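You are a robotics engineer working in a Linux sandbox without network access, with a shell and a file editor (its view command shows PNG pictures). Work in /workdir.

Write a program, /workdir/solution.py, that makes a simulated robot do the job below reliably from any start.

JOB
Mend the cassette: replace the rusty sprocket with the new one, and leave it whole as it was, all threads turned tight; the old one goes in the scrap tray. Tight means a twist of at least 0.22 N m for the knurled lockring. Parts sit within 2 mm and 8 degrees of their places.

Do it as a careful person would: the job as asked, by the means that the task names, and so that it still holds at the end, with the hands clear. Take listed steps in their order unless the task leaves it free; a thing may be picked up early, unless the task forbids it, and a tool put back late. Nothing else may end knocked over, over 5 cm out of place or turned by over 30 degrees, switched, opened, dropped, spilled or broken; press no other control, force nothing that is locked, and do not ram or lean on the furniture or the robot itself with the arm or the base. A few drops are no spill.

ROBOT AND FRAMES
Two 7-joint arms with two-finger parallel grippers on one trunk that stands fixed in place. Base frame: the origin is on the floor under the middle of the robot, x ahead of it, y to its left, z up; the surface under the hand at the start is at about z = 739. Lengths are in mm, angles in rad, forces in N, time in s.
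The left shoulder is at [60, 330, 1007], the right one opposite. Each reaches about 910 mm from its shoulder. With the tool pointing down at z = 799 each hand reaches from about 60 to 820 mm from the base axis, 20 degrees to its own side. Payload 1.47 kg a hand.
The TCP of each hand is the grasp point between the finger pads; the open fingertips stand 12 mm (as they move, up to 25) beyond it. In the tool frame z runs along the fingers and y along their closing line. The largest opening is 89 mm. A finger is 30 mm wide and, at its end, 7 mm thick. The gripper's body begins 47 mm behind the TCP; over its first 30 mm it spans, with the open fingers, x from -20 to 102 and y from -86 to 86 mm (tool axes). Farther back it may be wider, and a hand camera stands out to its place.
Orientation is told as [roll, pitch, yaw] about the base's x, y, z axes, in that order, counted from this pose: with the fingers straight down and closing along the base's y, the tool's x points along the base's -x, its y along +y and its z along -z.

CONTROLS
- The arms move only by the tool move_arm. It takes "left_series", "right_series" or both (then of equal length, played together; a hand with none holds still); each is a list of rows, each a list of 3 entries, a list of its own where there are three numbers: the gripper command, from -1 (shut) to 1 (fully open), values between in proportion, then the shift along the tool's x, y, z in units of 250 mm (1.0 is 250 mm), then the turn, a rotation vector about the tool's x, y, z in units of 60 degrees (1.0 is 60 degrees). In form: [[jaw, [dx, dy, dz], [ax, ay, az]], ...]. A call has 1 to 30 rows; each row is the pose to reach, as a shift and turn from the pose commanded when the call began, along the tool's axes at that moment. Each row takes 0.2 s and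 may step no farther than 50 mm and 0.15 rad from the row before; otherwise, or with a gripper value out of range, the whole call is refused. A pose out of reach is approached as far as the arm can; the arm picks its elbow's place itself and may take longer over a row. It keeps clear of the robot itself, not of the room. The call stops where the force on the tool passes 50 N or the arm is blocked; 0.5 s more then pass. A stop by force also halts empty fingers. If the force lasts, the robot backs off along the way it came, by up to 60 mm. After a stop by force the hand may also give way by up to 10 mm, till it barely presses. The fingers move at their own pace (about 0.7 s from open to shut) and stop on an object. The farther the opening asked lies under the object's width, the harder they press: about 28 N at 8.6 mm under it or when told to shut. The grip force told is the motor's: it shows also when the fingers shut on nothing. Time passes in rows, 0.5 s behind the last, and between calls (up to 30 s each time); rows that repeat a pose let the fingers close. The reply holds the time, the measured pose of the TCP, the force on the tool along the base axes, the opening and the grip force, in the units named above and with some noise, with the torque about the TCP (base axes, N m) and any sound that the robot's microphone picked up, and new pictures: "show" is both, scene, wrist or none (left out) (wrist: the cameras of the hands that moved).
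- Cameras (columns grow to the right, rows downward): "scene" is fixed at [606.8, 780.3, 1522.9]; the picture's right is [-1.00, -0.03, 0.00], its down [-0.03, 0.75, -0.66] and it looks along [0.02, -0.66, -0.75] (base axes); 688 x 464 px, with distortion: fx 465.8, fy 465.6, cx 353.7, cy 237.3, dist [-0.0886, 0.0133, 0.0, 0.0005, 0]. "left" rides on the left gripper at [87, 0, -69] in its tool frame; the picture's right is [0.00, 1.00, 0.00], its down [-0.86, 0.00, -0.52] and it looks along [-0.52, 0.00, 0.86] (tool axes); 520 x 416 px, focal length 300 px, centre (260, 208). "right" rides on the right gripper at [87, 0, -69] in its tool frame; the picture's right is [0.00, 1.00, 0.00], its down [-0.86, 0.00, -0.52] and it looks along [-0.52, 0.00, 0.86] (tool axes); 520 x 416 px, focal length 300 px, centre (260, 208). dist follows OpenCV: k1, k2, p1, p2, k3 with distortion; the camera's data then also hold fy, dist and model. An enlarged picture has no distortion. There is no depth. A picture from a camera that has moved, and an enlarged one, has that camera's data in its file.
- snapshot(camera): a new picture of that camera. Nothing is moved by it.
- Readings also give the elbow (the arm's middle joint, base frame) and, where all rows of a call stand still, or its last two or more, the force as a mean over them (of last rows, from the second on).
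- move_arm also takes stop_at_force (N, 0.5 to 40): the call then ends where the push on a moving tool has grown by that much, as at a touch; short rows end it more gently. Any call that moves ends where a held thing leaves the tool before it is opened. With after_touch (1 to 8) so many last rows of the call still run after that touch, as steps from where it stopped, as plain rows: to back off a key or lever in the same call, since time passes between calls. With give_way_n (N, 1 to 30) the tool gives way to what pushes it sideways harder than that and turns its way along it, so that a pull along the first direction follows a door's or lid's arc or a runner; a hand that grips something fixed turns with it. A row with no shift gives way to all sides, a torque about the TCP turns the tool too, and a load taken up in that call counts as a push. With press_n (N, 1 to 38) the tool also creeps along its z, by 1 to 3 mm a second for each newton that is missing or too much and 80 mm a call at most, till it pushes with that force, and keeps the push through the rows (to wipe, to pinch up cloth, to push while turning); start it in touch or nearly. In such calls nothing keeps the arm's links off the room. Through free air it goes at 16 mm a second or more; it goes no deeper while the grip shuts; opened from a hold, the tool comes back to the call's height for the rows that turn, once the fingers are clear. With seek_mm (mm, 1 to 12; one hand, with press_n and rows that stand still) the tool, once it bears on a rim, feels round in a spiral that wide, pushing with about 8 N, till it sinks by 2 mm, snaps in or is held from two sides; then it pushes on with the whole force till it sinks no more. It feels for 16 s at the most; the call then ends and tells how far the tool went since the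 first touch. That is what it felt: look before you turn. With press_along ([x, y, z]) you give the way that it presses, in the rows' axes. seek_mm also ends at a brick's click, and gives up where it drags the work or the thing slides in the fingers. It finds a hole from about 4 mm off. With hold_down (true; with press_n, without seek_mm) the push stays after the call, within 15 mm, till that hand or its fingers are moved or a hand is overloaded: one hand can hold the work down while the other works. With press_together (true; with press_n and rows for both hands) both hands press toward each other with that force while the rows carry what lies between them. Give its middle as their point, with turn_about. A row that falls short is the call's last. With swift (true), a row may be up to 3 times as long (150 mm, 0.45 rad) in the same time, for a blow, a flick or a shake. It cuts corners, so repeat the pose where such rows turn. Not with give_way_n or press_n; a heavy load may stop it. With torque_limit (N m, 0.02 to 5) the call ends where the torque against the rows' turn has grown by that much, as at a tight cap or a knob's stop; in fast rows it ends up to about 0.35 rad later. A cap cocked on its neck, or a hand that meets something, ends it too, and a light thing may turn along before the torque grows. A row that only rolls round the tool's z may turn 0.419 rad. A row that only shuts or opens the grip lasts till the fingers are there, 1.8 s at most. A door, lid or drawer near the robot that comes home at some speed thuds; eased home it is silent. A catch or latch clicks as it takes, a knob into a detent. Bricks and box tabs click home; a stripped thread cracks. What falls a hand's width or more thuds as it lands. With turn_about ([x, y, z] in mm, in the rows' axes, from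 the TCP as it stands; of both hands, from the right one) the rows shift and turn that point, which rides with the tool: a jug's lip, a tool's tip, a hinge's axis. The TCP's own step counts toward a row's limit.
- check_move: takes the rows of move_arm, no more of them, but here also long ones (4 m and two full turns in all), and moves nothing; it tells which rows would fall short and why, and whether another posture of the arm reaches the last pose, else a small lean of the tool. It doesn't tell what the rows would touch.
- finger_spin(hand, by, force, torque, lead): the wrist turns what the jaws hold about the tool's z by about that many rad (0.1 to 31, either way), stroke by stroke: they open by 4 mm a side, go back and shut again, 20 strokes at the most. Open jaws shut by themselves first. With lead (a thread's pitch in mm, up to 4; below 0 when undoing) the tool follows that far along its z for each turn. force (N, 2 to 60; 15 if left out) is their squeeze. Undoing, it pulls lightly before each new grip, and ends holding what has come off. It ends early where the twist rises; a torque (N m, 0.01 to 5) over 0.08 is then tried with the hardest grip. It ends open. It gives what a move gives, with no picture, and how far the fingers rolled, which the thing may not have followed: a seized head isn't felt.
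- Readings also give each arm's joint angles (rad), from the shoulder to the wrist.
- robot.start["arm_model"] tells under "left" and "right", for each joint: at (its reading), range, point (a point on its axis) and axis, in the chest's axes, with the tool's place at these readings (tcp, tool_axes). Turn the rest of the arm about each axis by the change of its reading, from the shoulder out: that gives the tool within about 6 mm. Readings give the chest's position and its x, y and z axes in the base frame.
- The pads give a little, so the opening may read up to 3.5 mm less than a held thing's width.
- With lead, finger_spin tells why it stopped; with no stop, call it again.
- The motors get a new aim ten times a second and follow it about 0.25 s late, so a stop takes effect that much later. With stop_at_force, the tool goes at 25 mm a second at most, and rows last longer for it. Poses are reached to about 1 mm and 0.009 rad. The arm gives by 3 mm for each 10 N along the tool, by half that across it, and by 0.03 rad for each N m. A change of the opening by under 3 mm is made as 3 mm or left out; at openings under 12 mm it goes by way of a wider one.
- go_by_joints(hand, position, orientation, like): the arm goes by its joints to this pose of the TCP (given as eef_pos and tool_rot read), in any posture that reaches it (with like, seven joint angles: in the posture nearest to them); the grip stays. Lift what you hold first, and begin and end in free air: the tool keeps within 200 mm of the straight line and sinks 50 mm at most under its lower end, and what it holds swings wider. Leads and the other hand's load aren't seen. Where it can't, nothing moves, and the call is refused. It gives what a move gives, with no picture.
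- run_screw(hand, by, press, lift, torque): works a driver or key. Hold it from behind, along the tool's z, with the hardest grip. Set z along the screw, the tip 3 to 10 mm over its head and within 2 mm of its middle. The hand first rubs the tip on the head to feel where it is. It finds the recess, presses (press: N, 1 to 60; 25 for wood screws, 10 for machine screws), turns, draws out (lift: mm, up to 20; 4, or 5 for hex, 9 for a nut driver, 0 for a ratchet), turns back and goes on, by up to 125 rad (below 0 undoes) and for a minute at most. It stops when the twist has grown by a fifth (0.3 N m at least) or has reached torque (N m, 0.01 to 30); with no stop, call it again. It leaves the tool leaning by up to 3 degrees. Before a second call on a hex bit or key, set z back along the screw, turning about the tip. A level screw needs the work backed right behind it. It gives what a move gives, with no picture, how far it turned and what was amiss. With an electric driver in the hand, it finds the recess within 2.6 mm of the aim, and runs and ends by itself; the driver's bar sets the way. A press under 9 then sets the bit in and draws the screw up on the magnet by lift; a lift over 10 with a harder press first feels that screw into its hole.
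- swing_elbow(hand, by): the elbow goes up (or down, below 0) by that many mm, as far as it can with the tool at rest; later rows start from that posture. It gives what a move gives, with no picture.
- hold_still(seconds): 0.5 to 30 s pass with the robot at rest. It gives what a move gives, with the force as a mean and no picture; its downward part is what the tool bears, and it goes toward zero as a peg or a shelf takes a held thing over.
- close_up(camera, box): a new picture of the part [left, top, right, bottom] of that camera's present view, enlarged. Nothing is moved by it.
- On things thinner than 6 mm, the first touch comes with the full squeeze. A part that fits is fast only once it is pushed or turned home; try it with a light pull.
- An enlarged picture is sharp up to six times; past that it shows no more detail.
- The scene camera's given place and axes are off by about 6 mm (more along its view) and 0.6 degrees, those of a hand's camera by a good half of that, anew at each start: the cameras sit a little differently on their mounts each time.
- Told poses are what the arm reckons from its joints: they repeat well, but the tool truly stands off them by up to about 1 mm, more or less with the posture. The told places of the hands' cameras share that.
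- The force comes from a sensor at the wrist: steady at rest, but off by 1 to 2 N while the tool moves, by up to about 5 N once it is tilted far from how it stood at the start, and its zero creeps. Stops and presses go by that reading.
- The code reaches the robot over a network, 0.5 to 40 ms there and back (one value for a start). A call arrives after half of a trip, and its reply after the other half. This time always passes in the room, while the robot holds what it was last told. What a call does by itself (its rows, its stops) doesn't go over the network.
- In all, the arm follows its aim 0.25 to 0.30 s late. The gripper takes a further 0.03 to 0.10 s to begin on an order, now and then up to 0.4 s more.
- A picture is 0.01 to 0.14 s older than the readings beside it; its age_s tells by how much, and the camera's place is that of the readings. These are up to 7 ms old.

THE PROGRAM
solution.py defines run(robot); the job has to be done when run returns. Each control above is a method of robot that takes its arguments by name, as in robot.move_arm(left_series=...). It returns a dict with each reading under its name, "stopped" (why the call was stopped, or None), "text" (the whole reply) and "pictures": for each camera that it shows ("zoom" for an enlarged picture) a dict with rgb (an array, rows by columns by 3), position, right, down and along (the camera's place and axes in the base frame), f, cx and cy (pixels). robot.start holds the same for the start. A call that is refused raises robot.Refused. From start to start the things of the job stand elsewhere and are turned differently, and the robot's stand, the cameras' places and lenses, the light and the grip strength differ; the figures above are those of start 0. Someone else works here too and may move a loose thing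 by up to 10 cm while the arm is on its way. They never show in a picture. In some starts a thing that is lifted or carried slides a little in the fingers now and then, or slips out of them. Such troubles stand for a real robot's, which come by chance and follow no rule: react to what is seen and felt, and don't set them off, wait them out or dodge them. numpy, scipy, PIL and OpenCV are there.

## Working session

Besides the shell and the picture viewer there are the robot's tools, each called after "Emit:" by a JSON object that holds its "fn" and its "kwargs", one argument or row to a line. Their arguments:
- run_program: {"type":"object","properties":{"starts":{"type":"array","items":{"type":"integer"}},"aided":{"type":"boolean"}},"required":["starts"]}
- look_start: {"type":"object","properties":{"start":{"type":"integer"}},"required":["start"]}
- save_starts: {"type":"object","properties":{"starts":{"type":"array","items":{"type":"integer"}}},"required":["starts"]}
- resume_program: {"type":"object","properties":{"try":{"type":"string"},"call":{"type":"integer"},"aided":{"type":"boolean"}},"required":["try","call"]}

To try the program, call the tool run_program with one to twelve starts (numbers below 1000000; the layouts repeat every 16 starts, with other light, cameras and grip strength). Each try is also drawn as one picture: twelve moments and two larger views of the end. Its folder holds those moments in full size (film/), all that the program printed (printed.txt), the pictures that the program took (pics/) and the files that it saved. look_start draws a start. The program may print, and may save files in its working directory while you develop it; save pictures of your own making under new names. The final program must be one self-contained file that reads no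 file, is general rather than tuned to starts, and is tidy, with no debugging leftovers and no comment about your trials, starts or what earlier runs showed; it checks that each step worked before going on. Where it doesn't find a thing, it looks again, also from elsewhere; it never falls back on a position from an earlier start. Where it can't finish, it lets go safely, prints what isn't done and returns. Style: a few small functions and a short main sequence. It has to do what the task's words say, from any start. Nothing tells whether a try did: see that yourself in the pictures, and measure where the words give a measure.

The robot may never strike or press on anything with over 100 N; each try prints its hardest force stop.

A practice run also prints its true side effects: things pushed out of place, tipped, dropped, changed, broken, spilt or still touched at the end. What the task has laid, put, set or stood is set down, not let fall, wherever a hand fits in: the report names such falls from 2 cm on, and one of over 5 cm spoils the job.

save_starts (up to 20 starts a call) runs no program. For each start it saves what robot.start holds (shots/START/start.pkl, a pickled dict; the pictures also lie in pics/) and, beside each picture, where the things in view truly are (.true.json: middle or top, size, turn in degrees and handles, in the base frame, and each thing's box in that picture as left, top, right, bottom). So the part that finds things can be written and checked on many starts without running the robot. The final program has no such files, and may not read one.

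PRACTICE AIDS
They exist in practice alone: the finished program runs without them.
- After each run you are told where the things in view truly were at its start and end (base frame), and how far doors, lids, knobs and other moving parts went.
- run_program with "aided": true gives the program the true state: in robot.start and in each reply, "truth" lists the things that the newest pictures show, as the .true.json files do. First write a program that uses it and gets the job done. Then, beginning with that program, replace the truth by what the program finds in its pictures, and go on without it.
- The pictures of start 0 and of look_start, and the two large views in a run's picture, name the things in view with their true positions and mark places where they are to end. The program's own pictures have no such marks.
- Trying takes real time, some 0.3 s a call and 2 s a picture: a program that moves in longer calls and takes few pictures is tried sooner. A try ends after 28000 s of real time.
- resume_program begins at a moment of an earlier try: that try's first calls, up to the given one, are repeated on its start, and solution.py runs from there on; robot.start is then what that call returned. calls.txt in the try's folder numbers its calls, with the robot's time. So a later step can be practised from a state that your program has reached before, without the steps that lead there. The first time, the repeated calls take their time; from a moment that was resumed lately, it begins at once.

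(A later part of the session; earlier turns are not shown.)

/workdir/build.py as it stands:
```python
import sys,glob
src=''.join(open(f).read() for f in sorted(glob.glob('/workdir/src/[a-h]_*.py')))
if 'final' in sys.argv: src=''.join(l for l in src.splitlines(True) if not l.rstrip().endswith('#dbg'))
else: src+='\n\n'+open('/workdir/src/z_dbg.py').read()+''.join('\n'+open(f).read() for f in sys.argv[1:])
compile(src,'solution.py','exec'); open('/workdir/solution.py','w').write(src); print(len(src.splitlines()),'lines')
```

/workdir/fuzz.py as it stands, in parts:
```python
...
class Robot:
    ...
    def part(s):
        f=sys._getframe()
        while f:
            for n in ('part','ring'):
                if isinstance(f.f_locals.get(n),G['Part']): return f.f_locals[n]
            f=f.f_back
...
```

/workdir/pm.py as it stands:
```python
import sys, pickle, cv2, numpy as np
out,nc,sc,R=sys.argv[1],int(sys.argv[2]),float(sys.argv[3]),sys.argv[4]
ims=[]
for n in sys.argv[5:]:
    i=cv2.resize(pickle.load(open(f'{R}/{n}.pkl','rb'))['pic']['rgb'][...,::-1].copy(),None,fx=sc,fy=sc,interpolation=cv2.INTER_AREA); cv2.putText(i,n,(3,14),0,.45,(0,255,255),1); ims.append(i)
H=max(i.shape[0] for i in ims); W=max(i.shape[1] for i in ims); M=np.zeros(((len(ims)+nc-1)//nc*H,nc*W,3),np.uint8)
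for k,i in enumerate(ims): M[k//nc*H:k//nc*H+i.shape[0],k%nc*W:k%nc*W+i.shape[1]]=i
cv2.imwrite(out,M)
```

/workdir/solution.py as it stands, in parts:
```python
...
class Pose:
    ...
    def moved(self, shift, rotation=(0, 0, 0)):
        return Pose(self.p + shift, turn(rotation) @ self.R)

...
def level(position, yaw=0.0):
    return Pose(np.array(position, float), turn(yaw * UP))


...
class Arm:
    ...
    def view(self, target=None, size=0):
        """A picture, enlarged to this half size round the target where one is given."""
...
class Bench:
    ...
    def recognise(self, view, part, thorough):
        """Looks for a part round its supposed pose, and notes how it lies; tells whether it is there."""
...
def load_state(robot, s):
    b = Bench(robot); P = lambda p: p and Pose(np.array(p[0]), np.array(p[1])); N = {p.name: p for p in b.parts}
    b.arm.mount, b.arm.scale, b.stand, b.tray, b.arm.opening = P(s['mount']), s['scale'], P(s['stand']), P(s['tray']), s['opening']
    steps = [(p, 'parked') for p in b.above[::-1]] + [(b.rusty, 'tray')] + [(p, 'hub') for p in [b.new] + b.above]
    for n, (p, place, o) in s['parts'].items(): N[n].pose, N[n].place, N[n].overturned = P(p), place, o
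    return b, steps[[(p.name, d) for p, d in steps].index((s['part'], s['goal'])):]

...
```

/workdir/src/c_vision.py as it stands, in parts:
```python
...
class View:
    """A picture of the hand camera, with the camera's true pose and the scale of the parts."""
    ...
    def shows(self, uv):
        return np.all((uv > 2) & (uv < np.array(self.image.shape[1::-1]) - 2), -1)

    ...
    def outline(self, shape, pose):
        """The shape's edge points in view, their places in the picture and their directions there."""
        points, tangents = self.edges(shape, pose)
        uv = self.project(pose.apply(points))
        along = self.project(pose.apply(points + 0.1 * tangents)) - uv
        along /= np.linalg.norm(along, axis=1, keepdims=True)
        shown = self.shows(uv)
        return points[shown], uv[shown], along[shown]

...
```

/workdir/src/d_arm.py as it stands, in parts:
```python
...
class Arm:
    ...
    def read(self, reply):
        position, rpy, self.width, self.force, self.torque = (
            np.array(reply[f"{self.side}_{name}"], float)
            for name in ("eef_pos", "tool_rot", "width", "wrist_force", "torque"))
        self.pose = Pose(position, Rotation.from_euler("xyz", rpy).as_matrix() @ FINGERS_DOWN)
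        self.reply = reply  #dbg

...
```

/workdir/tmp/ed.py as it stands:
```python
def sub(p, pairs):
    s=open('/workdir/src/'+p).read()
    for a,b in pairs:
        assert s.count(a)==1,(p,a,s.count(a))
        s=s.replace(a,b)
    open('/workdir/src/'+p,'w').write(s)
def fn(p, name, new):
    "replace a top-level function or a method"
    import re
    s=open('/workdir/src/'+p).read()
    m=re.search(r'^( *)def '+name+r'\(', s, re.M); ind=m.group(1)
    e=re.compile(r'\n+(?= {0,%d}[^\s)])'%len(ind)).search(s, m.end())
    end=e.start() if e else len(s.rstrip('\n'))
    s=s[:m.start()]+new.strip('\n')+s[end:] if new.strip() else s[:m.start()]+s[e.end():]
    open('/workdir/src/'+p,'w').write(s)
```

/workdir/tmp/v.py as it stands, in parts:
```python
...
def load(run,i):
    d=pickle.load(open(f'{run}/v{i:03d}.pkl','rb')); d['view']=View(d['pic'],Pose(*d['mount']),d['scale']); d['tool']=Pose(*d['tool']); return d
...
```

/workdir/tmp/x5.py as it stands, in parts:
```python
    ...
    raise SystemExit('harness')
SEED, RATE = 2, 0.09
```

```bash
cd /workdir && cat fuzz.py | head -70
```

```text
"""Runs solution.py against a crude random mock, to catch plain Python errors and refused rows."""
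import re, sys, os, io, contextlib, numpy as np, collections, trace
from scipy.spatial.transform import Rotation as Ro
os.makedirs('/tmp/fz', exist_ok=True); os.chdir('/tmp/fz')
src=open('/workdir/solution.py').read(); G={'__name__':'__main__'}; exec(compile(src,'/workdir/solution.py','exec'),G)
G['keep']=lambda *a:None; G['save_state']=lambda *a:None
Pose,V=G['Pose'],G['View']; rng=np.random.default_rng(0); P=[0]
bad=lambda k=1: rng.random()<P[0]*k
V.search=lambda s,shape,g,r,t=(0,):(0.1 if bad(3) else .7-1e-5*abs(g.p[2]-739), g.moved(rng.normal(0,.3,3)*(30 if bad() else 1)*(1,1,0)))
V.refine=lambda s,shape,p,rise=0,tilt=0:p
V.score=lambda s,shape,p:.1 if bad() else (.3 if len(shape)==2 and shape[0].inner[0]>17 and not bad(8) else .7)
V.match=lambda s,*a:(lambda at,camera=None,growth=1:np.zeros(3))
V.locate=lambda s,shape,g,t,th:[(s.score(shape,g),g.moved(0,(0,.4*bad(),0)))]
_cr=G['Bench'].credible; G['Bench'].credible=lambda *a:(_cr(*a),not bad())[1]
V.colours=lambda s,p,r,a=np.zeros(48),z=0:rng.random((len(a),3))*(0 if bad(5) else 3)+r*np.array([1,0,0])
V.flatten=lambda s,pl,h,c:(np.zeros((2*h+1,2*h+1,3),np.float32),np.ones((2*h+1,2*h+1),bool))
G['find_rectangle']=lambda v,z,c:None if bad(5) else G['level']((650,-60,z))
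class Robot:
    class Refused(Exception): pass
    def __init__(s):
        s.p={'left':G['downward']((400,250,1050),0),'right':G['downward']((400,-150,1050),0)}; s.w={'left':89,'right':89}; s.t=0; s.tz=0; s.start=s.reply()
    def reply(s,stop=None):
        s.t+=1; r=dict(time=s.t,stopped=stop,text='',truth=[])
        for k,p in s.p.items():
            r.update({k+'_eef_pos':list(p.p),k+'_tool_rot':list(Ro.from_matrix(p.R@G['FINGERS_DOWN']).as_euler('xyz')),k+'_width':s.w[k],k+'_wrist_force':[0,0,-3*bad(5)],k+'_torque':[0,0,s.tz],k+'_joint angles':[0]*7})
        s.tz=(s.tz+.1)%1
        return r
    def hold_still(s,seconds): return s.reply()
    def part(s):
        f=sys._getframe()
        while f:
            for n in ('part','ring'):
                if isinstance(f.f_locals.get(n),G['Part']): return f.f_locals[n]
            f=f.f_back
    def move_arm(s,left_series=None,right_series=None,**o):
        k='left' if left_series else 'right'; rows=left_series or right_series; assert 1<=len(rows)<=30,len(rows)
        import json; json.dumps([rows,o])
        a=np.zeros(3); b=np.zeros(3)
        for j,d,r in rows:
            d=np.array(d)*250; r=np.array(r)*np.pi/3; assert -1<=j<=1
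            assert np.linalg.norm(d-a)<=50 and np.linalg.norm(r-b)<=(.419 if not np.any(d-a) and not np.any(r[:2]) else .15),(d-a,r-b); a,b=d,r
        stop=None; names=[]; f=sys._getframe()
        while f: names.append(f.f_code.co_name); f=f.f_back
        goal=s.p[k]@Pose(a,G['turn'](b))
        if 'stop_at_force' in o and goal.p[2]<s.p[k].p[2]:
            part=s.part(); floor=739+G['tip_length'](max(s.w[k],1))
            if 'feel_height' in names and s.p[k].p[2]>830: floor+=part.seat+part.thickness+1.5 if part else 93.2
            if 'scrap' in names: floor+=4
            if 'grasp' in names and not part.teeth: floor+=part.pose.p[2]-739-.7
            if goal.p[2]<floor: goal.p[2]=floor+1.2; stop='force'
        if 'stop_at_force' in o and (bad() or 'unscrew' in names and rng.random()<.5): stop='force'; goal=s.p[k]
        if o.get('torque_limit',1)<.14 and rng.random()<.3: stop='torque'
        s.p[k]=goal
        if j>-1: s.w[k]=(j+1)*44.5
        elif s.w[k]>0: s.w[k]=s.part().width
        if j==-1 and s.w[k]>0 and bad(.3): s.w[k]=0; stop='the held thing left the tool'
        if bad(.02): stop='passed its limit'
        return s.reply(stop)
    def go_by_joints(s,hand,position,orientation,like):
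        if bad(): raise s.Refused('no')
        s.p[hand]=Pose(np.array(position),Ro.from_euler('xyz',orientation).as_matrix()@G['FINGERS_DOWN']); return s.reply()
    def snapshot(s,camera,name=None):
        c=s.p['left']@G['HAND_CAMERA']; r=s.reply(); im=rng.integers(0,20,(26,32,3))+np.array([200,30,30])
        r['pictures']={name or camera:dict(rgb=im,position=c.p,right=c.R[:,0],down=c.R[:,1],along=c.R[:,2],f=18,cx=16,cy=13)}; return r
    def close_up(s,camera,box): assert 0<=box[0]<box[2]<=520 and 0<=box[1]<box[3]<=416,box; return s.snapshot(camera,'zoom')
hit=set()
def mon(code,line):
    if code.co_filename=='/workdir/solution.py': hit.add(line)
    return sys.monitoring.DISABLE
M=sys.monitoring; M.use_tool_id(1,'c'); M.register_callback(1,M.events.LINE,mon); M.set_events(1,M.events.LINE)
```

```bash
cd /workdir && python3 - <<'E'
s=open('fuzz.py').read()
s=s.replace("        if j>-1: s.w[k]=(j+1)*44.5\n","        if ('grasp' in names or 'lever_off_peg' in names) and (j+1)*44.5<s.part().width: j=-1\n        if j>-1: s.w[k]=(j+1)*44.5\n")
open('fuzz.py','w').write(s)
E
python3 build.py; timeout 550 python3 fuzz.py 6 2>/dev/null| grep -v "^Mishap" | tail -14 | cut -c1-400; sed -i 's/^SEED, RATE = 2,/SEED, RATE = 3,/' tmp/x5.py; python3 build.py tmp/x5.py
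```

```text
1325 lines
The cassette is mended and tight.

5 done
1 Stopped: the lockring does not get to its place. / Not done; out of place: lockring.
not run: [(418, 'self.aim.p[2] = self.pose.p[2] - self.fo'), (446, 'except self.robot.Refused as refusal:'), (447, 'print("No change of posture:", refusal)'), (476, 'self.move(self.aim.moved(gain * np.clip('), (598, 'arm.unfold(above)'), (601, 'arm.aim = arm.pose'), (632, 'continue'), (787, 'return'), (801, 'return "peg"'), (815, 'part.pose, part.place = last, "astray"'), (816, 'raise Lost(f"the {
1363 lines
```

Emit:
{"fn": "run_program", "kwargs": {
  "starts": [0,1,3,4,5,7,8,11,12,13,14,15],
  "aided": true
}}

```text
start 0: the program crashed; ended at 739 s after 467 calls; force stops 0; side effects: none; picture: runs/052_start0/film.png
truly, at the start (base frame, mm): riveted sprocket cluster middle [734.0, 104.0, 805.0], turned -101.0 degrees; sixteen tooth sprocket middle [734.0, 104.0, 813.0], turned -101.0 degrees; new sprocket middle [759.0, 444.0, 756.0], turned -51.0 degrees; thirteen tooth sprocket middle [734.0, 104.0, 822.0], turned -101.0 degrees; twelve tooth sprocket middle [734.0, 104.0, 827.0], turned -101.0 degrees; knurled lockring middle [734.0, 104.0, 831.0], turned -54.0 degrees; rusty sprocket middle [734.0, 104.0, 817.0], turned -101.0 degrees; scrap top [658.0, -85.0, 743.0], turned -103.0 degrees; scrap tray middle [658.0, -85.0, 754.0], turned -103.0 degrees
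truly, at the end (base frame, mm): riveted sprocket cluster middle [734.0, 104.0, 805.0], turned -101.0 degrees; sixteen tooth sprocket middle [734.0, 104.0, 813.0], turned -101.0 degrees; new sprocket middle [734.0, 104.0, 817.0], turned -102.0 degrees; thirteen tooth sprocket middle [735.0, 104.0, 822.0], turned -101.0 degrees; spacer ring middle [708.0, 146.0, 757.0], turned -78.0 degrees; twelve tooth sprocket middle [573.0, 82.0, 749.0], turned -91.0 degrees; knurled lockring middle [574.0, 78.0, 744.0], turned -63.0 degrees; rusty sprocket middle [658.0, -84.0, 744.0], turned -35.0 degrees; scrap top [658.0, -85.0, 743.0], turned -103.0 degrees; cassette stand middle [734.0, 104.0, 785.0], turned -101.0 degrees; cassette leaflet middle [959.0, 60.0, 871.0], turned -105.0 degrees; scrap tray middle [658.0, -85.0, 754.0], turned -103.0 degrees; sprocket board middle [788.0, 343.0, 748.0], turned -102.0 degrees
module>
  File "solution.py", line 1360, in run
    try: real_run(robot)
         ~~~~~~~~^^^^^^^
  File "solution.py", line 1292, in run
    mend(bench)
    ~~~~^^^^^^^
  File "solution.py", line 1284, in mend
    if not bring(bench, part, goal) and (goal != "tray" or bench.off_axis(part.pose.p) < 60):
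           ~~~~~^^^^^^^^^^^^^^^^^^^
  File "solution.py", line 1248, in bring
    bench.find(part)
    ~~~~~~~~~~^^^^^^
  File "solution.py", line 812, in find
    elif last and self.sight(part) or self.scan(part):
                                      ~~~~~~~~~^^^^^^
  File "solution.py", line 793, in scan
    return any(self.sight(part) for view in self.lookouts((part.pose or self.stand).p)
               for _ in islice(self.likely_poses(view, part), 3))
  File "solution.py", line 793, in <genexpr>
    return any(self.sight(part) for view in self.lookouts((part.pose or self.stand).p)
               ~~~~~~~~~~^^^^^^
  File "solution.py", line 724, in sight
    if not (part.place != "astray" and self.recognise(view, part, False) or self.recognise(view, part, True)):
                                                                            ~~~~~~~~~~~~~~^^^^^^^^^^^^^^^^^^
  File "solution.py", line 755, in recognise
    for score, pose in view.locate(shape, part.pose, part.turns(), thorough))
                       ~~~~~~~~~~~^^^^^^^^^^^^^^^^^^^^^^^^^^^^^^^^^^^^^^^^^^
  File "solution.py", line 294, in locate
    found = [(_, self.refine(shape, pose, rise=5, tilt=0.15)) for _, pose in found]
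                 ~~~~~~~~~~~^^^^^^^^^^^^^^^^^^^^^^^^^^^^^^^^
  File "solution.py", line 274, in refine
    misfit = self.match(shape, posed(x), reach)
  File "solution.py", line 254, in match
    ahead, behind = (np.exp(sample(self.image, line + side * normals[:, None])) for side in (1, -1))
    ^^^^^^^^^^^^^
  File "solution.py", line 254, in <genexpr>
    ahead, behind = (np.exp(sample(self.image, line + side * normals[:, None])) for side in (1, -1))
                            ~~~~~~^^^^^^^^^^^^^^^^^^^^^^^^^^^^^^^^^^^^^^^^^^^^
  File "solution.py", line 158, in sample
    return cv2.remap(image, uv[..., 0], uv[..., 1], cv2.INTER_LINEAR, borderMode=cv2.BORDER_REPLICATE)
           ~~~~~~~~~^^^^^^^^^^^^^^^^^^^^^^^^^^^^^^^^^^^^^^^^^^^^^^^^^^^^^^^^^^^^^^^^^^^^^^^^^^^^^^^^^^
cv2.error: OpenCV(4.12.0) /io/opencv/modules/imgproc/src/imgwarp.cpp:1703: error: (-215:Assertion failed) !_map1.empty() in function 'remap'

start 1: the program crashed; ended at 1189 s after 701 calls; force stops 0; side effects: none; picture: runs/052_start1/film.png
truly, at the start (base frame, mm): riveted sprocket cluster middle [694.0, 75.0, 798.0], turned -99.0 degrees; sixteen tooth sprocket middle [694.0, 75.0, 806.0], turned -99.0 degrees; new sprocket middle [709.0, 406.0, 748.0], turned -49.0 degrees; thirteen tooth sprocket middle [694.0, 75.0, 816.0], turned -99.0 degrees; twelve tooth sprocket middle [694.0, 75.0, 821.0], turned -99.0 degrees; knurled lockring middle [694.0, 75.0, 824.0], turned 157.0 degrees; rusty sprocket middle [694.0, 75.0, 811.0], turned -99.0 degrees; scrap top [638.0, -166.0, 734.0], turned -123.0 degrees; scrap tray middle [638.0, -166.0, 744.0], turned -123.0 degrees; cassette stand middle [694.0, 75.0, 777.0], turned -99.0 degrees; sprocket board middle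 [737.0, 316.0, 740.0], turned -99.0 degrees
truly, at the end (base frame, mm): riveted sprocket cluster middle [694.0, 75.0, 798.0], turned -99.0 degrees; sixteen tooth sprocket middle [694.0, 75.0, 806.0], turned -99.0 degrees; new sprocket middle [694.0, 75.0, 811.0], turned -99.0 degrees; thirteen tooth sprocket middle [694.0, 75.0, 816.0], turned -99.0 degrees; twelve tooth sprocket middle [694.0, 75.0, 821.0], turned -100.0 degrees; knurled lockring middle [694.0, 75.0, 824.0], turned -110.0 degrees; rusty sprocket middle [640.0, -166.0, 735.0], turned -40.0 degrees; scrap top [638.0, -167.0, 734.0], turned -123.0 degrees; cassette stand middle [694.0, 75.0, 777.0], turned -99.0 degrees; sprocket board middle [737.0, 316.0, 740.0], turned -99.0 degrees; cassette leaflet middle [900.0, 26.0, 863.0], turned -100.0 degrees; scrap tray middle [638.0, -167.0, 744.0], turned -123.0 degrees
Mishap with the lockring: dropped.
Mishap with the 12 tooth sprocket: dropped.
Mishap with the 12 tooth sprocket: the part slipped out of the fingers.
Mishap with the 12 tooth sprocket: the part slipped out of the fingers.
Mishap with the 12 tooth sprocket: dropped.
Mishap with the 13 tooth sprocket: dropped.
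Mishap with the 13 tooth sprocket: dropped.
Mishap with the 13 tooth sprocket: dropped.
Mishap with the 13 tooth sprocket: dropped.
Mishap with the upper spacer: dropped.
The cassette is mended and tight.
harness

start 3: the program crashed; ended at 851 s after 524 calls; force stops 0; side effects: none; picture: runs/052_start3/film.png
truly, at the start (base frame, mm): riveted sprocket cluster middle [687.0, 69.0, 803.0], turned -101.0 degrees; sixteen tooth sprocket middle [688.0, 69.0, 811.0], turned -101.0 degrees; new sprocket middle [716.0, 410.0, 753.0], turned -51.0 degrees; thirteen tooth sprocket middle [688.0, 69.0, 821.0], turned -101.0 degrees; twelve tooth sprocket middle [688.0, 69.0, 826.0], turned -101.0 degrees; knurled lockring middle [687.0, 69.0, 829.0], turned -101.0 degrees; rusty sprocket middle [688.0, 69.0, 816.0], turned -101.0 degrees; scrap top [670.0, -109.0, 738.0], turned -127.0 degrees; scrap tray middle [670.0, -109.0, 748.0], turned -127.0 degrees; red towel middle [799.0, 608.0, 750.0], its own corners [[825.0, 544.0, 735.0], [893.0, 607.0, 735.0], [716.0, 652.0, 735.0], [705.0, 491.0, 735.0]], 35% lying open
truly, at the end (base frame, mm): riveted sprocket cluster middle [688.0, 69.0, 803.0], turned -101.0 degrees; sixteen tooth sprocket middle [688.0, 69.0, 811.0], turned -101.0 degrees; new sprocket middle [688.0, 69.0, 816.0], turned -101.0 degrees; thirteen tooth sprocket middle [688.0, 69.0, 821.0], turned -101.0 degrees; twelve tooth sprocket middle [688.0, 69.0, 826.0], turned -102.0 degrees; knurled lockring middle [688.0, 69.0, 829.0], turned 38.0 degrees; rusty sprocket middle [671.0, -107.0, 739.0], turned -14.0 degrees; scrap top [668.0, -121.0, 738.0], turned -125.0 degrees; cassette stand middle [688.0, 69.0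, 782.0], turned -101.0 degrees; sprocket board middle [740.0, 309.0, 745.0], turned -101.0 degrees; scrap tray middle [668.0, -121.0, 748.0], turned -125.0 degrees; cassette leaflet middle [964.0, 21.0, 867.0], turned -108.0 degrees
Mishap with the lower spacer: dropped.
Mishap with the rusty sprocket: dropped.
Mishap with the 13 tooth sprocket: dropped.
The cassette is mended and tight.
harness

start 4: the program crashed; ended at 1091 s after 704 calls; force stops 0; side effects: none; picture: runs/052_start4/film.png
truly, at the start (base frame, mm): riveted sprocket cluster middle [635.0, 166.0, 798.0], turned -81.0 degrees; sixteen tooth sprocket middle [635.0, 166.0, 806.0], turned -81.0 degrees; new sprocket middle [537.0, 495.0, 749.0], turned -31.0 degrees; thirteen tooth sprocket middle [635.0, 166.0, 815.0], turned -81.0 degrees; twelve tooth sprocket middle [635.0, 166.0, 820.0], turned -81.0 degrees; knurled lockring middle [635.0, 166.0, 823.0], turned 91.0 degrees; rusty sprocket middle [635.0, 166.0, 810.0], turned -81.0 degrees; scrap top [628.0, -45.0, 736.0], turned -60.0 degrees; sprocket board middle [600.0, 409.0, 741.0], turned -81.0 degrees; scrap tray middle [628.0, -45.0, 748.0], turned -60.0 degrees; cassette stand middle [635.0, 166.0, 778.0], turned -81.0 degrees
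truly, at the end (base frame, mm): riveted sprocket cluster middle [635.0, 166.0, 798.0], turned -81.0 degrees; sixteen tooth sprocket middle [635.0, 166.0, 806.0], turned -81.0 degrees; new sprocket middle [635.0, 166.0, 810.0], turned -81.0 degrees; thirteen tooth sprocket middle [634.0, 166.0, 815.0], turned -81.0 degrees; twelve tooth sprocket middle [635.0, 166.0, 820.0], turned -82.0 degrees; knurled lockring middle [635.0, 166.0, 822.0], turned -168.0 degrees; rusty sprocket middle [628.0, -44.0, 737.0], turned -33.0 degrees; scrap top [628.0, -45.0, 736.0], turned -60.0 degrees; cassette stand middle [635.0, 166.0, 778.0], turned -81.0 degrees; sprocket board middle [601.0, 409.0, 741.0], turned -81.0 degrees; cassette leaflet middle [864.0, 253.0, 865.0], turned -87.0 degrees; scrap tray middle [628.0, -45.0, 748.0], turned -60.0 degrees
Mishap with the lockring: dropped.
Mishap with the lockring: the part slipped out of the fingers.
Mishap with the 13 tooth sprocket: dropped.
Mishap with the 13 tooth sprocket: the part slipped out of the fingers.
Mishap with the upper spacer: dropped.
Mishap with the upper spacer: dropped.
Mishap with the upper spacer: dropped.
The cassette is mended and tight.
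harness

start 5: the program crashed; ended at 879 s after 561 calls; force stops 0; side effects: none; picture: runs/052_start5/film.png
truly, at the start (base frame, mm): riveted sprocket cluster middle [681.0, 86.0, 811.0], turned -82.0 degrees; sixteen tooth sprocket middle [681.0, 86.0, 820.0], turned -82.0 degrees; new sprocket middle [594.0, 415.0, 761.0], turned -32.0 degrees; thirteen tooth sprocket middle [681.0, 86.0, 829.0], turned -82.0 degrees; spacer ring middle [681.0, 86.0, 832.0], turned -82.0 degrees; twelve tooth sprocket middle [681.0, 86.0, 834.0], turned -82.0 degrees; knurled lockring middle [681.0, 86.0, 838.0], turned -114.0 degrees; rusty sprocket middle [681.0, 86.0, 824.0], turned -82.0 degrees; scrap top [749.0, -67.0, 746.0], turned -79.0 degrees; sprocket board middle [652.0, 329.0, 753.0], turned -82.0 degrees; cassette stand middle [681.0, 86.0, 790.0], turned -82.0 degrees
truly, at the end (base frame, mm): riveted sprocket cluster middle [681.0, 86.0, 811.0], turned -82.0 degrees; sixteen tooth sprocket middle [681.0, 86.0, 820.0], turned -82.0 degrees; new sprocket middle [681.0, 86.0, 825.0], turned -82.0 degrees; thirteen tooth sprocket middle [681.0, 86.0, 829.0], turned -82.0 degrees; spacer ring middle [681.0, 86.0, 832.0], turned -90.0 degrees; twelve tooth sprocket middle [681.0, 86.0, 834.0], turned -83.0 degrees; knurled lockring middle [681.0, 86.0, 837.0], turned 179.0 degrees; rusty sprocket middle [747.0, -66.0, 747.0], turned -29.0 degrees; scrap top [749.0, -67.0, 746.0], turned -79.0 degrees; cassette stand middle [681.0, 86.0, 790.0], turned -82.0 degrees; sprocket board middle [652.0, 329.0, 753.0], turned -82.0 degrees; scrap tray middle [749.0, -67.0, 757.0], turned -79.0 degrees; cassette leaflet middle [956.0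, 160.0, 875.0], turned -78.0 degrees
Mishap with the lockring: dropped.
Mishap with the lockring: dropped.
Mishap with the 13 tooth sprocket: dropped.
Mishap with the 13 tooth sprocket: dropped.
The cassette is mended and tight.
harness

start 7: the program crashed; ended at 658 s after 434 calls; force stops 0; side effects: none; picture: runs/052_start7/film.png
truly, at the start (base frame, mm): riveted sprocket cluster middle [713.0, 83.0, 815.0], turned -96.0 degrees; sixteen tooth sprocket middle [713.0, 83.0, 823.0], turned -96.0 degrees; new sprocket middle [710.0, 422.0, 763.0], turned -46.0 degrees; thirteen tooth sprocket middle [713.0, 83.0, 833.0], turned -96.0 degrees; twelve tooth sprocket middle [713.0, 83.0, 838.0], turned -96.0 degrees; knurled lockring middle [713.0, 83.0, 841.0], turned -176.0 degrees; rusty sprocket middle [713.0, 83.0, 828.0], turned -96.0 degrees; scrap top [670.0, -91.0, 749.0], turned -115.0 degrees
truly, at the end (base frame, mm): riveted sprocket cluster middle [713.0, 83.0, 815.0], turned -96.0 degrees; sixteen tooth sprocket middle [713.0, 83.0, 823.0], turned -96.0 degrees; new sprocket middle [713.0, 83.0, 828.0], turned -97.0 degrees; thirteen tooth sprocket middle [713.0, 83.0, 833.0], turned -97.0 degrees; twelve tooth sprocket middle [713.0, 83.0, 838.0], turned -97.0 degrees; knurled lockring middle [713.0, 83.0, 841.0], turned -57.0 degrees; rusty sprocket middle [669.0, -91.0, 750.0], turned 56.0 degrees; scrap top [669.0, -106.0, 749.0], turned -112.0 degrees; cassette stand middle [713.0, 83.0, 793.0], turned -96.0 degrees; sprocket board middle [746.0, 326.0, 755.0], turned -96.0 degrees; scrap tray middle [669.0, -106.0, 759.0], turned -112.0 degrees; cassette leaflet middle [929.0, 101.0, 878.0], turned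 -97.0 degrees
Mishap with the rusty sprocket: dropped.
Mishap with the rusty sprocket: dropped.
The cassette is mended and tight.
harness

start 8: the program crashed; ended at 1296 s after 813 calls; force stops 0; side effects: none; picture: runs/052_start8/film.png
truly, at the start (base frame, mm): riveted sprocket cluster middle [709.0, 121.0, 798.0], turned -78.0 degrees; sixteen tooth sprocket middle [709.0, 121.0, 806.0], turned -78.0 degrees; new sprocket middle [604.0, 437.0, 750.0], turned -28.0 degrees; thirteen tooth sprocket middle [709.0, 121.0, 816.0], turned -78.0 degrees; twelve tooth sprocket middle [709.0, 121.0, 820.0], turned -78.0 degrees; knurled lockring middle [709.0, 121.0, 824.0], turned -125.0 degrees; rusty sprocket middle [709.0, 121.0, 811.0], turned -78.0 degrees; scrap top [754.0, -95.0, 735.0], turned -49.0 degrees; scrap tray middle [754.0, -95.0, 745.0], turned -49.0 degrees; sprocket board middle [664.0, 362.0, 742.0], turned -78.0 degrees; cassette stand middle [709.0, 121.0, 777.0], turned -78.0 degrees
truly, at the end (base frame, mm): riveted sprocket cluster middle [709.0, 121.0, 798.0], turned -78.0 degrees; sixteen tooth sprocket middle [709.0, 121.0, 806.0], turned -78.0 degrees; new sprocket middle [709.0, 121.0, 811.0], turned -78.0 degrees; thirteen tooth sprocket middle [709.0, 121.0, 815.0], turned -78.0 degrees; twelve tooth sprocket middle [709.0, 121.0, 820.0], turned -79.0 degrees; knurled lockring middle [709.0, 121.0, 823.0], turned 146.0 degrees; rusty sprocket middle [753.0, -94.0, 736.0], turned -10.0 degrees; scrap top [754.0, -95.0, 735.0], turned -49.0 degrees; cassette stand middle [709.0, 121.0, 777.0], turned -78.0 degrees; sprocket board middle [664.0, 362.0, 742.0], turned -78.0 degrees; scrap tray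 middle [754.0, -95.0, 745.0], turned -49.0 degrees; cassette leaflet middle [995.0, 149.0, 864.0], turned -84.0 degrees
Mishap with the lockring: dropped.
Mishap with the lockring: dropped.
Mishap with the lockring: the part slipped out of the fingers.
Mishap with the lockring: dropped.
Mishap with the 12 tooth sprocket: dropped.
Mishap with the 12 tooth sprocket: dropped.
Mishap with the 12 tooth sprocket: the part slipped out of the fingers.
Mishap with the new sprocket: dropped.
Mishap with the upper spacer: dropped.
Mishap with the upper spacer: dropped.
Mishap with the upper spacer: the part slipped out of the fingers.
Mishap with the upper spacer: the part slipped out of the fingers.
The cassette is mended and tight.
harness

start 11: the program crashed; ended at 653 s after 381 calls; force stops 0; side effects: wc sprocket is still touched; wc lockring is still touched; picture: runs/052_start11/film.png
truly, at the start (base frame, mm): riveted sprocket cluster middle [721.0, 91.0, 796.0], turned -94.0 degrees; sixteen tooth sprocket middle [721.0, 91.0, 804.0], turned -94.0 degrees; new sprocket middle [705.0, 427.0, 749.0], turned -44.0 degrees; thirteen tooth sprocket middle [721.0, 91.0, 813.0], turned -94.0 degrees; twelve tooth sprocket middle [721.0, 91.0, 818.0], turned -94.0 degrees; knurled lockring middle [721.0, 91.0, 821.0], turned 19.0 degrees; rusty sprocket middle [721.0, 91.0, 809.0], turned -94.0 degrees; scrap top [700.0, -80.0, 735.0], turned -96.0 degrees; scrap tray middle [700.0, -80.0, 745.0], turned -96.0 degrees; cassette stand middle [721.0, 91.0, 776.0], turned -94.0 degrees
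truly, at the end (base frame, mm): riveted sprocket cluster middle [721.0, 91.0, 796.0], turned -94.0 degrees; sixteen tooth sprocket middle [721.0, 91.0, 804.0], turned -94.0 degrees; thirteen tooth sprocket middle [721.0, 91.0, 813.0], turned -94.0 degrees; spacer ring middle [721.0, 91.0, 816.0], turned -94.0 degrees; twelve tooth sprocket middle [569.0, 68.0, 740.0], turned -89.0 degrees; knurled lockring middle [568.0, 39.0, 736.0], turned -154.0 degrees; rusty sprocket middle [721.0, 91.0, 809.0], turned -94.0 degrees; scrap top [700.0, -80.0, 735.0], turned -96.0 degrees; cassette stand middle [721.0, 91.0, 776.0], turned -94.0 degrees; scrap tray middle [700.0, -80.0, 745.0], turned -96.0 degrees; sprocket board middle [742.0, 335.0, 741.0], turned -94.0 degrees; cassette leaflet middle [962.0, 47.0, 864.0], turned -87.0 degrees
Mishap with the lockring: dropped.
Mishap with the lockring: the lockring is not squarely in the fingers.
Mishap with the 12 tooth sprocket: the lockring is not where it was parked.
Mishap with the 12 tooth sprocket: dropped.
Mishap with the lockring: the fingers do not get round the lockring.
Mishap with the lockring: the lockring is not squarely in the fingers.
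Mishap with the lockring: the fingers do not get round the lockring.
Mishap with the lockring: the lockring is not squarely in the fingers.
Mishap with the lockring: the fingers do not get round the lockring.
Mishap with the lockring: the lockring is not squarely in the fingers.
Mishap with the lockring: the fingers do not get round the lockring.
Mishap with the lockring: the part slipped out of the fingers.
over
harness

start 12: the program crashed; ended at 1043 s after 644 calls; force stops 0; side effects: none; picture: runs/052_start12/film.png
truly, at the start (base frame, mm): riveted sprocket cluster middle [689.0, 109.0, 796.0], turned -84.0 degrees; sixteen tooth sprocket middle [689.0, 109.0, 804.0], turned -84.0 degrees; new sprocket middle [610.0, 440.0, 750.0], turned -34.0 degrees; thirteen tooth sprocket middle [689.0, 109.0, 813.0], turned -84.0 degrees; twelve tooth sprocket middle [689.0, 109.0, 818.0], turned -84.0 degrees; knurled lockring middle [689.0, 109.0, 820.0], turned -84.0 degrees; rusty sprocket middle [689.0, 109.0, 808.0], turned -84.0 degrees; scrap top [678.0, -76.0, 736.0], turned -76.0 degrees; sprocket board middle [667.0, 353.0, 742.0], turned -84.0 degrees; cassette stand middle [689.0, 109.0, 776.0], turned -84.0 degrees; scrap tray middle [678.0, -76.0, 747.0], turned -76.0 degrees
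truly, at the end (base frame, mm): riveted sprocket cluster middle [688.0, 109.0, 796.0], turned -84.0 degrees; sixteen tooth sprocket middle [688.0, 109.0, 804.0], turned -84.0 degrees; new sprocket middle [688.0, 109.0, 808.0], turned -84.0 degrees; thirteen tooth sprocket middle [689.0, 109.0, 813.0], turned -84.0 degrees; twelve tooth sprocket middle [689.0, 109.0, 818.0], turned -85.0 degrees; knurled lockring middle [689.0, 109.0, 820.0], turned -68.0 degrees; rusty sprocket middle [681.0, -76.0, 737.0], turned -11.0 degrees; scrap top [677.0, -77.0, 736.0], turned -75.0 degrees; cassette stand middle [689.0, 109.0, 776.0], turned -84.0 degrees; sprocket board middle [666.0, 352.0, 742.0], turned -84.0 degrees; scrap tray middle [677.0, -77.0, 747.0], turned -75.0 degrees; cassette leaflet middle [938.0, 108.0, 864.0], turned -90.0 degrees
Mishap with the lockring: dropped.
Mishap with the rusty sprocket: dropped.
Mishap with the new sprocket: dropped.
Mishap with the 13 tooth sprocket: dropped.
Mishap with the upper spacer: dropped.
Mishap with the upper spacer: dropped.
The cassette is mended and tight.
harness

start 13: the program crashed; ended at 842 s after 555 calls; force stops 0; side effects: none; picture: runs/052_start13/film.png
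truly, at the start (base frame, mm): riveted sprocket cluster middle [664.0, 94.0, 816.0], turned -81.0 degrees; sixteen tooth sprocket middle [664.0, 94.0, 824.0], turned -81.0 degrees; new sprocket middle [566.0, 422.0, 768.0], turned -31.0 degrees; thirteen tooth sprocket middle [664.0, 94.0, 834.0], turned -81.0 degrees; twelve tooth sprocket middle [664.0, 94.0, 839.0], turned -81.0 degrees; knurled lockring middle [664.0, 94.0, 842.0], turned -120.0 degrees; rusty sprocket middle [664.0, 94.0, 829.0], turned -81.0 degrees; scrap top [717.0, -98.0, 753.0], turned -91.0 degrees; scrap tray middle [717.0, -98.0, 765.0], turned -91.0 degrees; cassette stand middle [664.0, 94.0, 796.0], turned -81.0 degrees
truly, at the end (base frame, mm): riveted sprocket cluster middle [664.0, 94.0, 816.0], turned -81.0 degrees; sixteen tooth sprocket middle [664.0, 94.0, 824.0], turned -81.0 degrees; new sprocket middle [664.0, 94.0, 829.0], turned -81.0 degrees; thirteen tooth sprocket middle [664.0, 94.0, 834.0], turned -81.0 degrees; twelve tooth sprocket middle [664.0, 94.0, 838.0], turned -82.0 degrees; knurled lockring middle [664.0, 94.0, 841.0], turned -169.0 degrees; rusty sprocket middle [718.0, -98.0, 754.0], turned -34.0 degrees; cassette stand middle [664.0, 94.0, 796.0], turned -81.0 degrees; sprocket board middle [625.0, 336.0, 760.0], turned -78.0 degrees; scrap tray middle [717.0, -99.0, 765.0], turned -91.0 degrees; cassette leaflet middle [919.0, 147.0, 882.0], turned -78.0 degrees
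Mishap with the lockring: dropped.
Mishap with the upper spacer: dropped.
Mishap with the 13 tooth sprocket: dropped.
Mishap with the new sprocket: the part slipped out of the fingers.
Mishap with the new sprocket: dropped.
The cassette is mended and tight.
harness

start 14: the program crashed; ended at 1064 s after 687 calls; force stops 0; side effects: none; picture: runs/052_start14/film.png
truly, at the start (base frame, mm): riveted sprocket cluster middle [586.0, 100.0, 808.0], turned -87.0 degrees; sixteen tooth sprocket middle [586.0, 100.0, 816.0], turned -87.0 degrees; new sprocket middle [530.0, 431.0, 760.0], turned -37.0 degrees; thirteen tooth sprocket middle [586.0, 100.0, 825.0], turned -87.0 degrees; spacer ring middle [586.0, 100.0, 827.0], turned -87.0 degrees; twelve tooth sprocket middle [586.0, 100.0, 829.0], turned -87.0 degrees; knurled lockring middle [586.0, 100.0, 832.0], turned -87.0 degrees; rusty sprocket middle [586.0, 100.0, 820.0], turned -87.0 degrees; scrap top [558.0, -123.0, 747.0], turned -98.0 degrees; sprocket board middle [578.0, 344.0, 752.0], turned -87.0 degrees; scrap tray middle [558.0, -123.0, 759.0], turned -98.0 degrees; cassette stand middle [586.0, 100.0, 788.0], turned -87.0 degrees; club jersey middle [725.0, -384.0, 778.0], its own corners (two of the hem, then the upper outer ends) [[645.0, -383.0, 745.0], [720.0, -361.0, 744.0], [747.0, -481.0, 744.0], [661.0, -314.0, 746.0]], the middle of its top edge [820.0, -431.0, 744.0], 17% lying open; cassette leaflet middle [864.0, 132.0, 876.0], turned -91.0 degrees
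truly, at the end (base frame, mm): riveted sprocket cluster middle [586.0, 100.0, 808.0], turned -87.0 degrees; sixteen tooth sprocket middle [586.0, 100.0, 816.0], turned -87.0 degrees; new sprocket middle [586.0, 100.0, 820.0], turned -87.0 degrees; thirteen tooth sprocket middle [586.0, 100.0, 825.0], turned -87.0 degrees; twelve tooth sprocket middle [586.0, 100.0, 829.0], turned -88.0 degrees; knurled lockring middle [586.0, 100.0, 832.0], turned 96.0 degrees; rusty sprocket middle [559.0, -122.0, 748.0], turned -42.0 degrees; scrap top [558.0, -123.0, 747.0], turned -98.0 degrees; cassette stand middle [586.0, 100.0, 788.0], turned -87.0 degrees; sprocket board middle [578.0, 345.0, 752.0], turned -87.0 degrees; scrap tray middle [558.0, -123.0, 759.0], turned -98.0 degrees; cassette leaflet middle [864.0, 132.0, 876.0], turned -91.0 degrees
Mishap with the 13 tooth sprocket: dropped.
Mishap with the 13 tooth sprocket: the part slipped out of the fingers.
Mishap with the 13 tooth sprocket: dropped.
Mishap with the 13 tooth sprocket: the part slipped out of the fingers.
Mishap with the upper spacer: dropped.
Mishap with the lockring: dropped.
The cassette is mended and tight.
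harness

start 15: the program crashed; ended at 894 s after 613 calls; force stops 0; side effects: none; picture: runs/052_start15/film.png
truly, at the start (base frame, mm): riveted sprocket cluster middle [645.0, 159.0, 814.0], turned -77.0 degrees; sixteen tooth sprocket middle [645.0, 159.0, 822.0], turned -77.0 degrees; new sprocket middle [528.0, 472.0, 766.0], turned -27.0 degrees; thirteen tooth sprocket middle [645.0, 159.0, 832.0], turned -77.0 degrees; twelve tooth sprocket middle [645.0, 159.0, 837.0], turned -77.0 degrees; knurled lockring middle [645.0, 159.0, 840.0], turned 95.0 degrees; rusty sprocket middle [645.0, 159.0, 827.0], turned -77.0 degrees; scrap top [720.0, -75.0, 752.0], turned -62.0 degrees; sprocket board middle [593.0, 399.0, 758.0], turned -77.0 degrees; cassette stand middle [645.0, 159.0, 794.0], turned -77.0 degrees; red towel middle [524.0, 696.0, 764.0], its own corners [[574.0, 648.0, 749.0], [609.0, 734.0, 749.0], [430.0, 702.0, 749.0], [486.0, 551.0, 749.0]], 35% lying open
truly, at the end (base frame, mm): riveted sprocket cluster middle [645.0, 159.0, 814.0], turned -77.0 degrees; sixteen tooth sprocket middle [645.0, 159.0, 822.0], turned -77.0 degrees; new sprocket middle [645.0, 159.0, 827.0], turned -77.0 degrees; thirteen tooth sprocket middle [645.0, 159.0, 832.0], turned -77.0 degrees; twelve tooth sprocket middle [645.0, 159.0, 837.0], turned -78.0 degrees; knurled lockring middle [645.0, 159.0, 839.0], turned 120.0 degrees; rusty sprocket middle [721.0, -74.0, 753.0], turned -9.0 degrees; scrap top [720.0, -75.0, 752.0], turned -62.0 degrees; cassette stand middle [645.0, 159.0, 794.0], turned -77.0 degrees; sprocket board middle [594.0, 399.0, 758.0], turned -77.0 degrees; cassette leaflet middle [905.0, 180.0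, 881.0], turned -65.0 degrees; scrap tray middle [720.0, -75.0, 764.0], turned -62.0 degrees
Mishap with the upper spacer: dropped.
Mishap with the upper spacer: the part slipped out of the fingers.
Mishap with the upper spacer: dropped.
Mishap with the upper spacer: the part slipped out of the fingers.
Mishap with the upper spacer: the upper spacer is not squarely in the fingers.
Mishap with the upper spacer: dropped.
Mishap with the 12 tooth sprocket: dropped.
The cassette is mended and tight.
harness
```

```bash
cd /workdir && ./lg 052_start0 170 | tail -22; tail -12 runs/052_start0/log.txt | cut -c1-200; echo ------; ./lg 052_start11 170 | sed -n '/STATE 2 /,$p' | grep -v "^scan" | head -90
```

```text
ring upper spacer 0.65 0.29
stand 0.56 0.56 [734.46 104.93 738.75] -100.81
held 13 tooth sprocket 0.72 [-0.04 -0.01 19.69] [-0.15 -0.11 -0.46] [-0.03 -0.25 -0.03]
overhang 2.69 6.34
gap 13 tooth sprocket 0.6 [-0.22  0.21 -0.09] -0.18 [0.1 0.  0.3]
released 13 tooth sprocket [734.25 105.15 821.11] 82.36
   felt 822.77 [-2.4  1.4  3.7]
proud 13 tooth sprocket -0.05
STATE 17 upper spacer parked -> hub t=700.0
sight upper spacer 0.98 [602.42 199.87 738.19] [-0.04  0.08 -0.09] -89.13 0.32 -0.21 False [0.98]
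depth [-0.23  0.28 -0.17]
grasped upper spacer 40.64 [ 0.17  0.98 24.61] [-0.9  0.6  2.7]
MISHAP upper spacer the part slipped out of the fingers
STATE 18 upper spacer astray -> hub t=714.9
TRUTH [(([735.0, 104.0, 820.0], -90.0, 0), array([ 1.,  1., 81.])), (([708.0, 146.0, 757.0], -78.0, 0), array([-35., -34.,  18.]))]
spot -74.0 -92.0 61.94
sight upper spacer 0.38 [734.93 107.97 822.62] [ 0.46  3.03 -4.89] -0.0 0.42 0.07 True [0.38]
scan 0.64 [734.19 105.1  753.98] 0.0
scan 0.53 [568.76  80.95 740.65] 0.0
scan 0.52 [722.8  258.36 753.98] 0.0
scan 0.41 [923.39 132.67 753.98] 0.0
scan 0.4 [880.22  65.25 740.65] 0.0
sight upper spacer 0.38 [734.93 107.97 822.62] [ 0.46  3.03 -4.89] -0.0 0.42 0.07 True [0.38]
      t=731.6 [734.1 155.9 980.2] yaw=90.1 w=88.8 [-0.7  0.3 -0.4] Tz=0.03 [-0.1  0.9 -1.4]  
      t=732.7 [734.7 156.5 980.6] yaw=90.1 w=88.8 [-0.6  0.3 -0.1] Tz=0.03 [-0.1  0.9 -1.4]  
   picture 66
scan 0.64 [734.19 105.1  753.98] 0.0
scan 0.53 [568.76  80.95 740.65] 0.0
scan 0.52 [722.8  258.36 753.98] 0.0
scan 0.41 [923.39 132.67 753.98] 0.0
scan 0.4 [880.22  65.25 740.65] 0.0
      t=737.8 [735.7 111.3 878.7] yaw=165.0 w=88.8 [-0.8  0.4 -0.1] Tz=0.0 [0.3 1.1 0.1]  
      t=738.9 [735.6 111.5 878.7] yaw=164.9 w=88.8 [-0.8  0.3  0. ] Tz=0.0 [0.3 1.1 0.1]  
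   picture 67
------
STATE 2 lockring astray -> parked t=197.9
TRUTH []
spot -86.0 16.0 62.33
sight lockring 0.79 [596.91  68.45 732.32] [36.6   4.76 -7.41] -0.06 0.41 -0.14 True [0.71 0.79]
sight lockring 0.78 [596.57  68.6  732.87] [-0.34  0.15  0.55] -0.03 0.06 -0.12 True [0.72 0.78]
STATE 3 lockring astray -> parked t=217.5
TRUTH []
spot 0.0 0.0 64.0
sight lockring 0.78 [597.03  68.51 732.26] [ 0.46 -0.09 -0.61] -0.03 0.04 -0.13 True [0.72 0.78]
plan -0.02 44.97 0.0 0.0 [ 0.    0.   24.08]
depth [ 0.17 -0.61  1.96]
MISHAP lockring the lockring is not squarely in the fingers
STATE 4 lockring astray -> parked t=252.4
TRUTH []
spot 0.0 0.0 64.39
sight lockring 0.04 [625.84  47.4  756.97] [ 28.82 -21.1   24.71] -0.24 41.93 -0.14 True [0.05 0.04]
sight lockring 0.74 [520.77 116.47 730.35] [-1.26  0.05 -2.79] 0.05 2.79 -0.13 True [0.74 0.  ]
STATE 5 lockring astray -> parked t=276.0
TRUTH []
spot -42.0 -32.0 62.72
sight lockring 0.73 [520.59 116.63 730.09] [-0.18  0.16 -0.26] -0.02 2.48 -0.13 True [0.73 0.53]
plan -0.03 112.48 0.0 0.0 [ 0.    0.   24.08]
depth [0.71 0.47 1.73]
grasped lockring 39.56 [ 0.11  0.61 26.02] [-0.1 -0.4 -0.1]
held lockring 0.49 [-0.44  0.18 27.19] [-0.54 -0.42  1.17] [-0.09  0.18  0.11]
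released lockring [564.57  45.07 731.82] 0.57
STATE 6 12 tooth sprocket hub -> parked t=326.4
stand 0.58 0.58 [720.91  90.84 731.25] -93.81
depth [0.13 0.2  0.22]
grasped 12 tooth sprocket 51.23 [-0.13  0.11 21.18] [0.3 0.1 0. ]
sight lockring 0.76 [564.26  44.73 732.46] [-0.32 -0.35  0.65] -22.81 0.81 -0.18 False [0.67 0.76]
MISHAP 12 tooth sprocket the lockring is not where it was parked
STATE 7 12 tooth sprocket astray -> parked t=345.4
TRUTH []
DROP [  26. -155.  139.]
MISHAP 12 tooth sprocket dropped
STATE 8 12 tooth sprocket astray -> parked t=352.9
TRUTH []
STATE 9 lockring astray -> parked t=359.0
TRUTH []
spot 0.0 0.0 64.0
sight lockring 0.62 [564.03  45.04 732.38] [-0.23  0.31 -0.08] -22.83 0.17 -0.08 True [0.56 0.62]
plan -0.02 44.67 0.0 0.0 [ 0.    0.   24.08]
depth [0.58 0.09 6.24]
MISHAP lockring the fingers do not get round the lockring
STATE 10 lockring astray -> parked t=384.7
TRUTH [(([564.0, 45.0, 736.0], -149.0, 180), array([  56., -154.,    5.]))]
spot 0.0 0.0 64.0
sight lockring 0.64 [563.71  44.99 732.69] [-0.33 -0.05  0.3 ] -22.82 0.14 -0.09 True [0.56 0.64]
plan -0.08 112.18 0.0 0.0 [ 0.    0.   24.08]
depth [0.13 0.71 4.33]
MISHAP lockring the lockring is not squarely in the fingers
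STATE 11 lockring astray -> parked t=420.1
TRUTH [(([564.0, 44.0, 736.0], -151.0, 180), array([  57., -153.,    5.]))]
spot 0.0 0.0 64.0
sight lockring 0.63 [564.15  43.8  731.46] [ 0.45 -1.19 -1.23] -0.0 1.47 -0.12 True [0.56 0.63]
plan -0.25 180.0 0.0 0.0 [ 0.    0.   24.08]
depth [ 0.65 -0.7   5.86]
MISHAP lockring the fingers do not get round the lockring
STATE 12 lockring astray -> parked t=456.1
TRUTH [(([564.0, 44.0, 736.0], -151.0, 180), array([  57., -153.,    5.]))]
spot 0.0 0.0 64.0
sight lockring 0.63 [563.52  43.68 732.94] [-0.63 -0.13  1.48] -0.01 0.38 -0.11 True [0.56 0.63]
plan -0.59 -112.51 0.0 0.0 [ 0.    0.   24.08]
depth [0.58 0.32 4.28]
MISHAP lockring the lockring is not squarely in the fingers
STATE 13 lockring astray -> parked t=495.2
TRUTH [(([567.0, 43.0, 736.0], -151.0, 180), array([  58., -150.,    5.]))]
spot 0.0 0.0 64.0
sight lockring 0.62 [566.81  42.27 732.16] [ 3.29 -1.41 -0.78] 0.02 0.51 -0.1 True [0.55 0.62]
plan -0.73 135.02 0.0 0.0 [ 0.    0.   24.08]
depth [ 0.09 -0.57  5.96]
MISHAP lockring the fingers do not get round the lockring
STATE 14 lockring astray -> parked t=533.3
TRUTH [(([567.0, 43.0, 736.0], -150.0, 180), array([  58., -150.,    5.]))]
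spot 0.0 0.0 64.39
sight lockring 0.62 [566.57  42.11 732.9 ] [-0.24 -0.15  0.73] 0.03 0.48 -0.09 True [0.53 0.62]
plan -1.07 -67.47 0.0 0.0 [ 0.    0.   24.08]
depth [ 0.83 -0.21  4.23]
MISHAP lockring the lockring is not squarely in the fingers
STATE 15 lockring astray -> parked t=574.6
TRUTH [(([565.0, 42.0, 736.0], -154.0, 180), array([  59., -152.,    5.]))]
spot 0.0 0.0 64.39
sight lockring 0.58 [563.95  41.15 732.98] [-2.62 -0.96  0.08] 0.01 0.36 -0.08 True [0.53 0.58]
plan -1.09 -157.49 0.0 0.0 [ 0.    0.   24.08]
depth [-0.25 -0.65  5.64]
MISHAP lockring the fingers do not get round the lockring
STATE 16 lockring astray -> parked t=616.7
TRUTH [(([565.0, 41.0, 736.0], -154.0, 180), array([  60., -152.,    5.]))]
spot 0.0 0.0 64.0
```

```bash
cd /workdir && python3 - <<'E'
import sys; sys.path.insert(0,'tmp')
from ed import *
sub('c_vision.py',[("        shown = self.shows(uv)\n","        shown = self.shows(uv) if self.shows(uv).any() else [0]\n")])
E
python3 build.py; grep -n -B1 "^sight lockring" runs/052_start11/log.txt | grep picture | head -8
cat > tmp/vf.py <<'E'
import sys,os,pickle,glob,warnings,traceback,time; os.chdir('/tmp'); sys.path.insert(0,'/workdir')
from solution import *
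import solution as S
from multiprocessing import Pool
cv2.setNumThreads(1)
class R:
    def hold_still(s,seconds): return {f'{a}_{k}':v for a in ('left','right') for k,v in dict(eef_pos=[0,0,0],tool_rot=[0,0,0],width=0,wrist_force=[0,0,0],torque=[0,0,0]).items()}
def job(seed):
    rng=np.random.default_rng(seed); d='/workdir/runs/052_start0'
    b,_=load_state(R(),eval(open(d+'/state18.txt').read()))
    f=rng.choice(sorted(glob.glob(d+'/v*.pkl'))) if seed else d+'/v067.pkl'; v=pickle.load(open(f,'rb')); view=View(v['pic'],Pose(*v['mount']),v['scale'])
    part=b.parts[rng.integers(7)]; t=time.time()
    part.pose=level(view.camera.p*(1,1,0)+(rng.normal()*200,rng.normal()*200,rng.uniform(730,840))).moved(0,rng.normal(0,.3,3)*(rng.random()<.5))
    if not seed: part.pose=level((880,65,740))
    try:
        with warnings.catch_warnings():
            warnings.simplefilter('error')
            r=b.recognise(view,part,False),b.recognise(view,part,True)
        return f'{r} {time.time()-t:.0f}'
    except Exception as e: return f'{seed} '+traceback.format_exc()[-700:]
with Pool(os.cpu_count()) as p:
    print(os.cpu_count(), *p.map(job,range(int(sys.argv[1]))),sep=' | ')
E
timeout 560 python3 tmp/vf.py 32
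```

```text
1325 lines
150-   picture 19
153-   picture 20
165-   picture 22
188-   picture 24
196-   picture 26
208-   picture 28
255-   picture 31
275-   picture 33
2 | (False, False) 10 | (False, False) 10 | (False, False) 11 | (False, False) 10 | (False, False) 6 | (False, False) 11 | (False, False) 9 | (False, False) 2 | (False, False) 2 | (False, False) 5 | (False, False) 5 | (False, False) 8 | (False, False) 11 | (False, False) 4 | (False, False) 33 | (False, False) 2 | (False, False) 11 | (False, False) 17 | (False, False) 2 | (False, False) 3 | (False, False) 11 | (False, False) 9 | (False, False) 2 | (False, False) 2 | (False, False) 9 | (False, False) 12 | (False, False) 10 | (False, False) 2 | (False, False) 10 | (False, False) 11 | (False, False) 10 | (False, False) 6
```

```bash
cd /workdir && python3 pm.py tmp/m1.png 3 0.8 runs/052_start11 v022 v026 v028 v031 v033 v024
```

```text
(no output)
```

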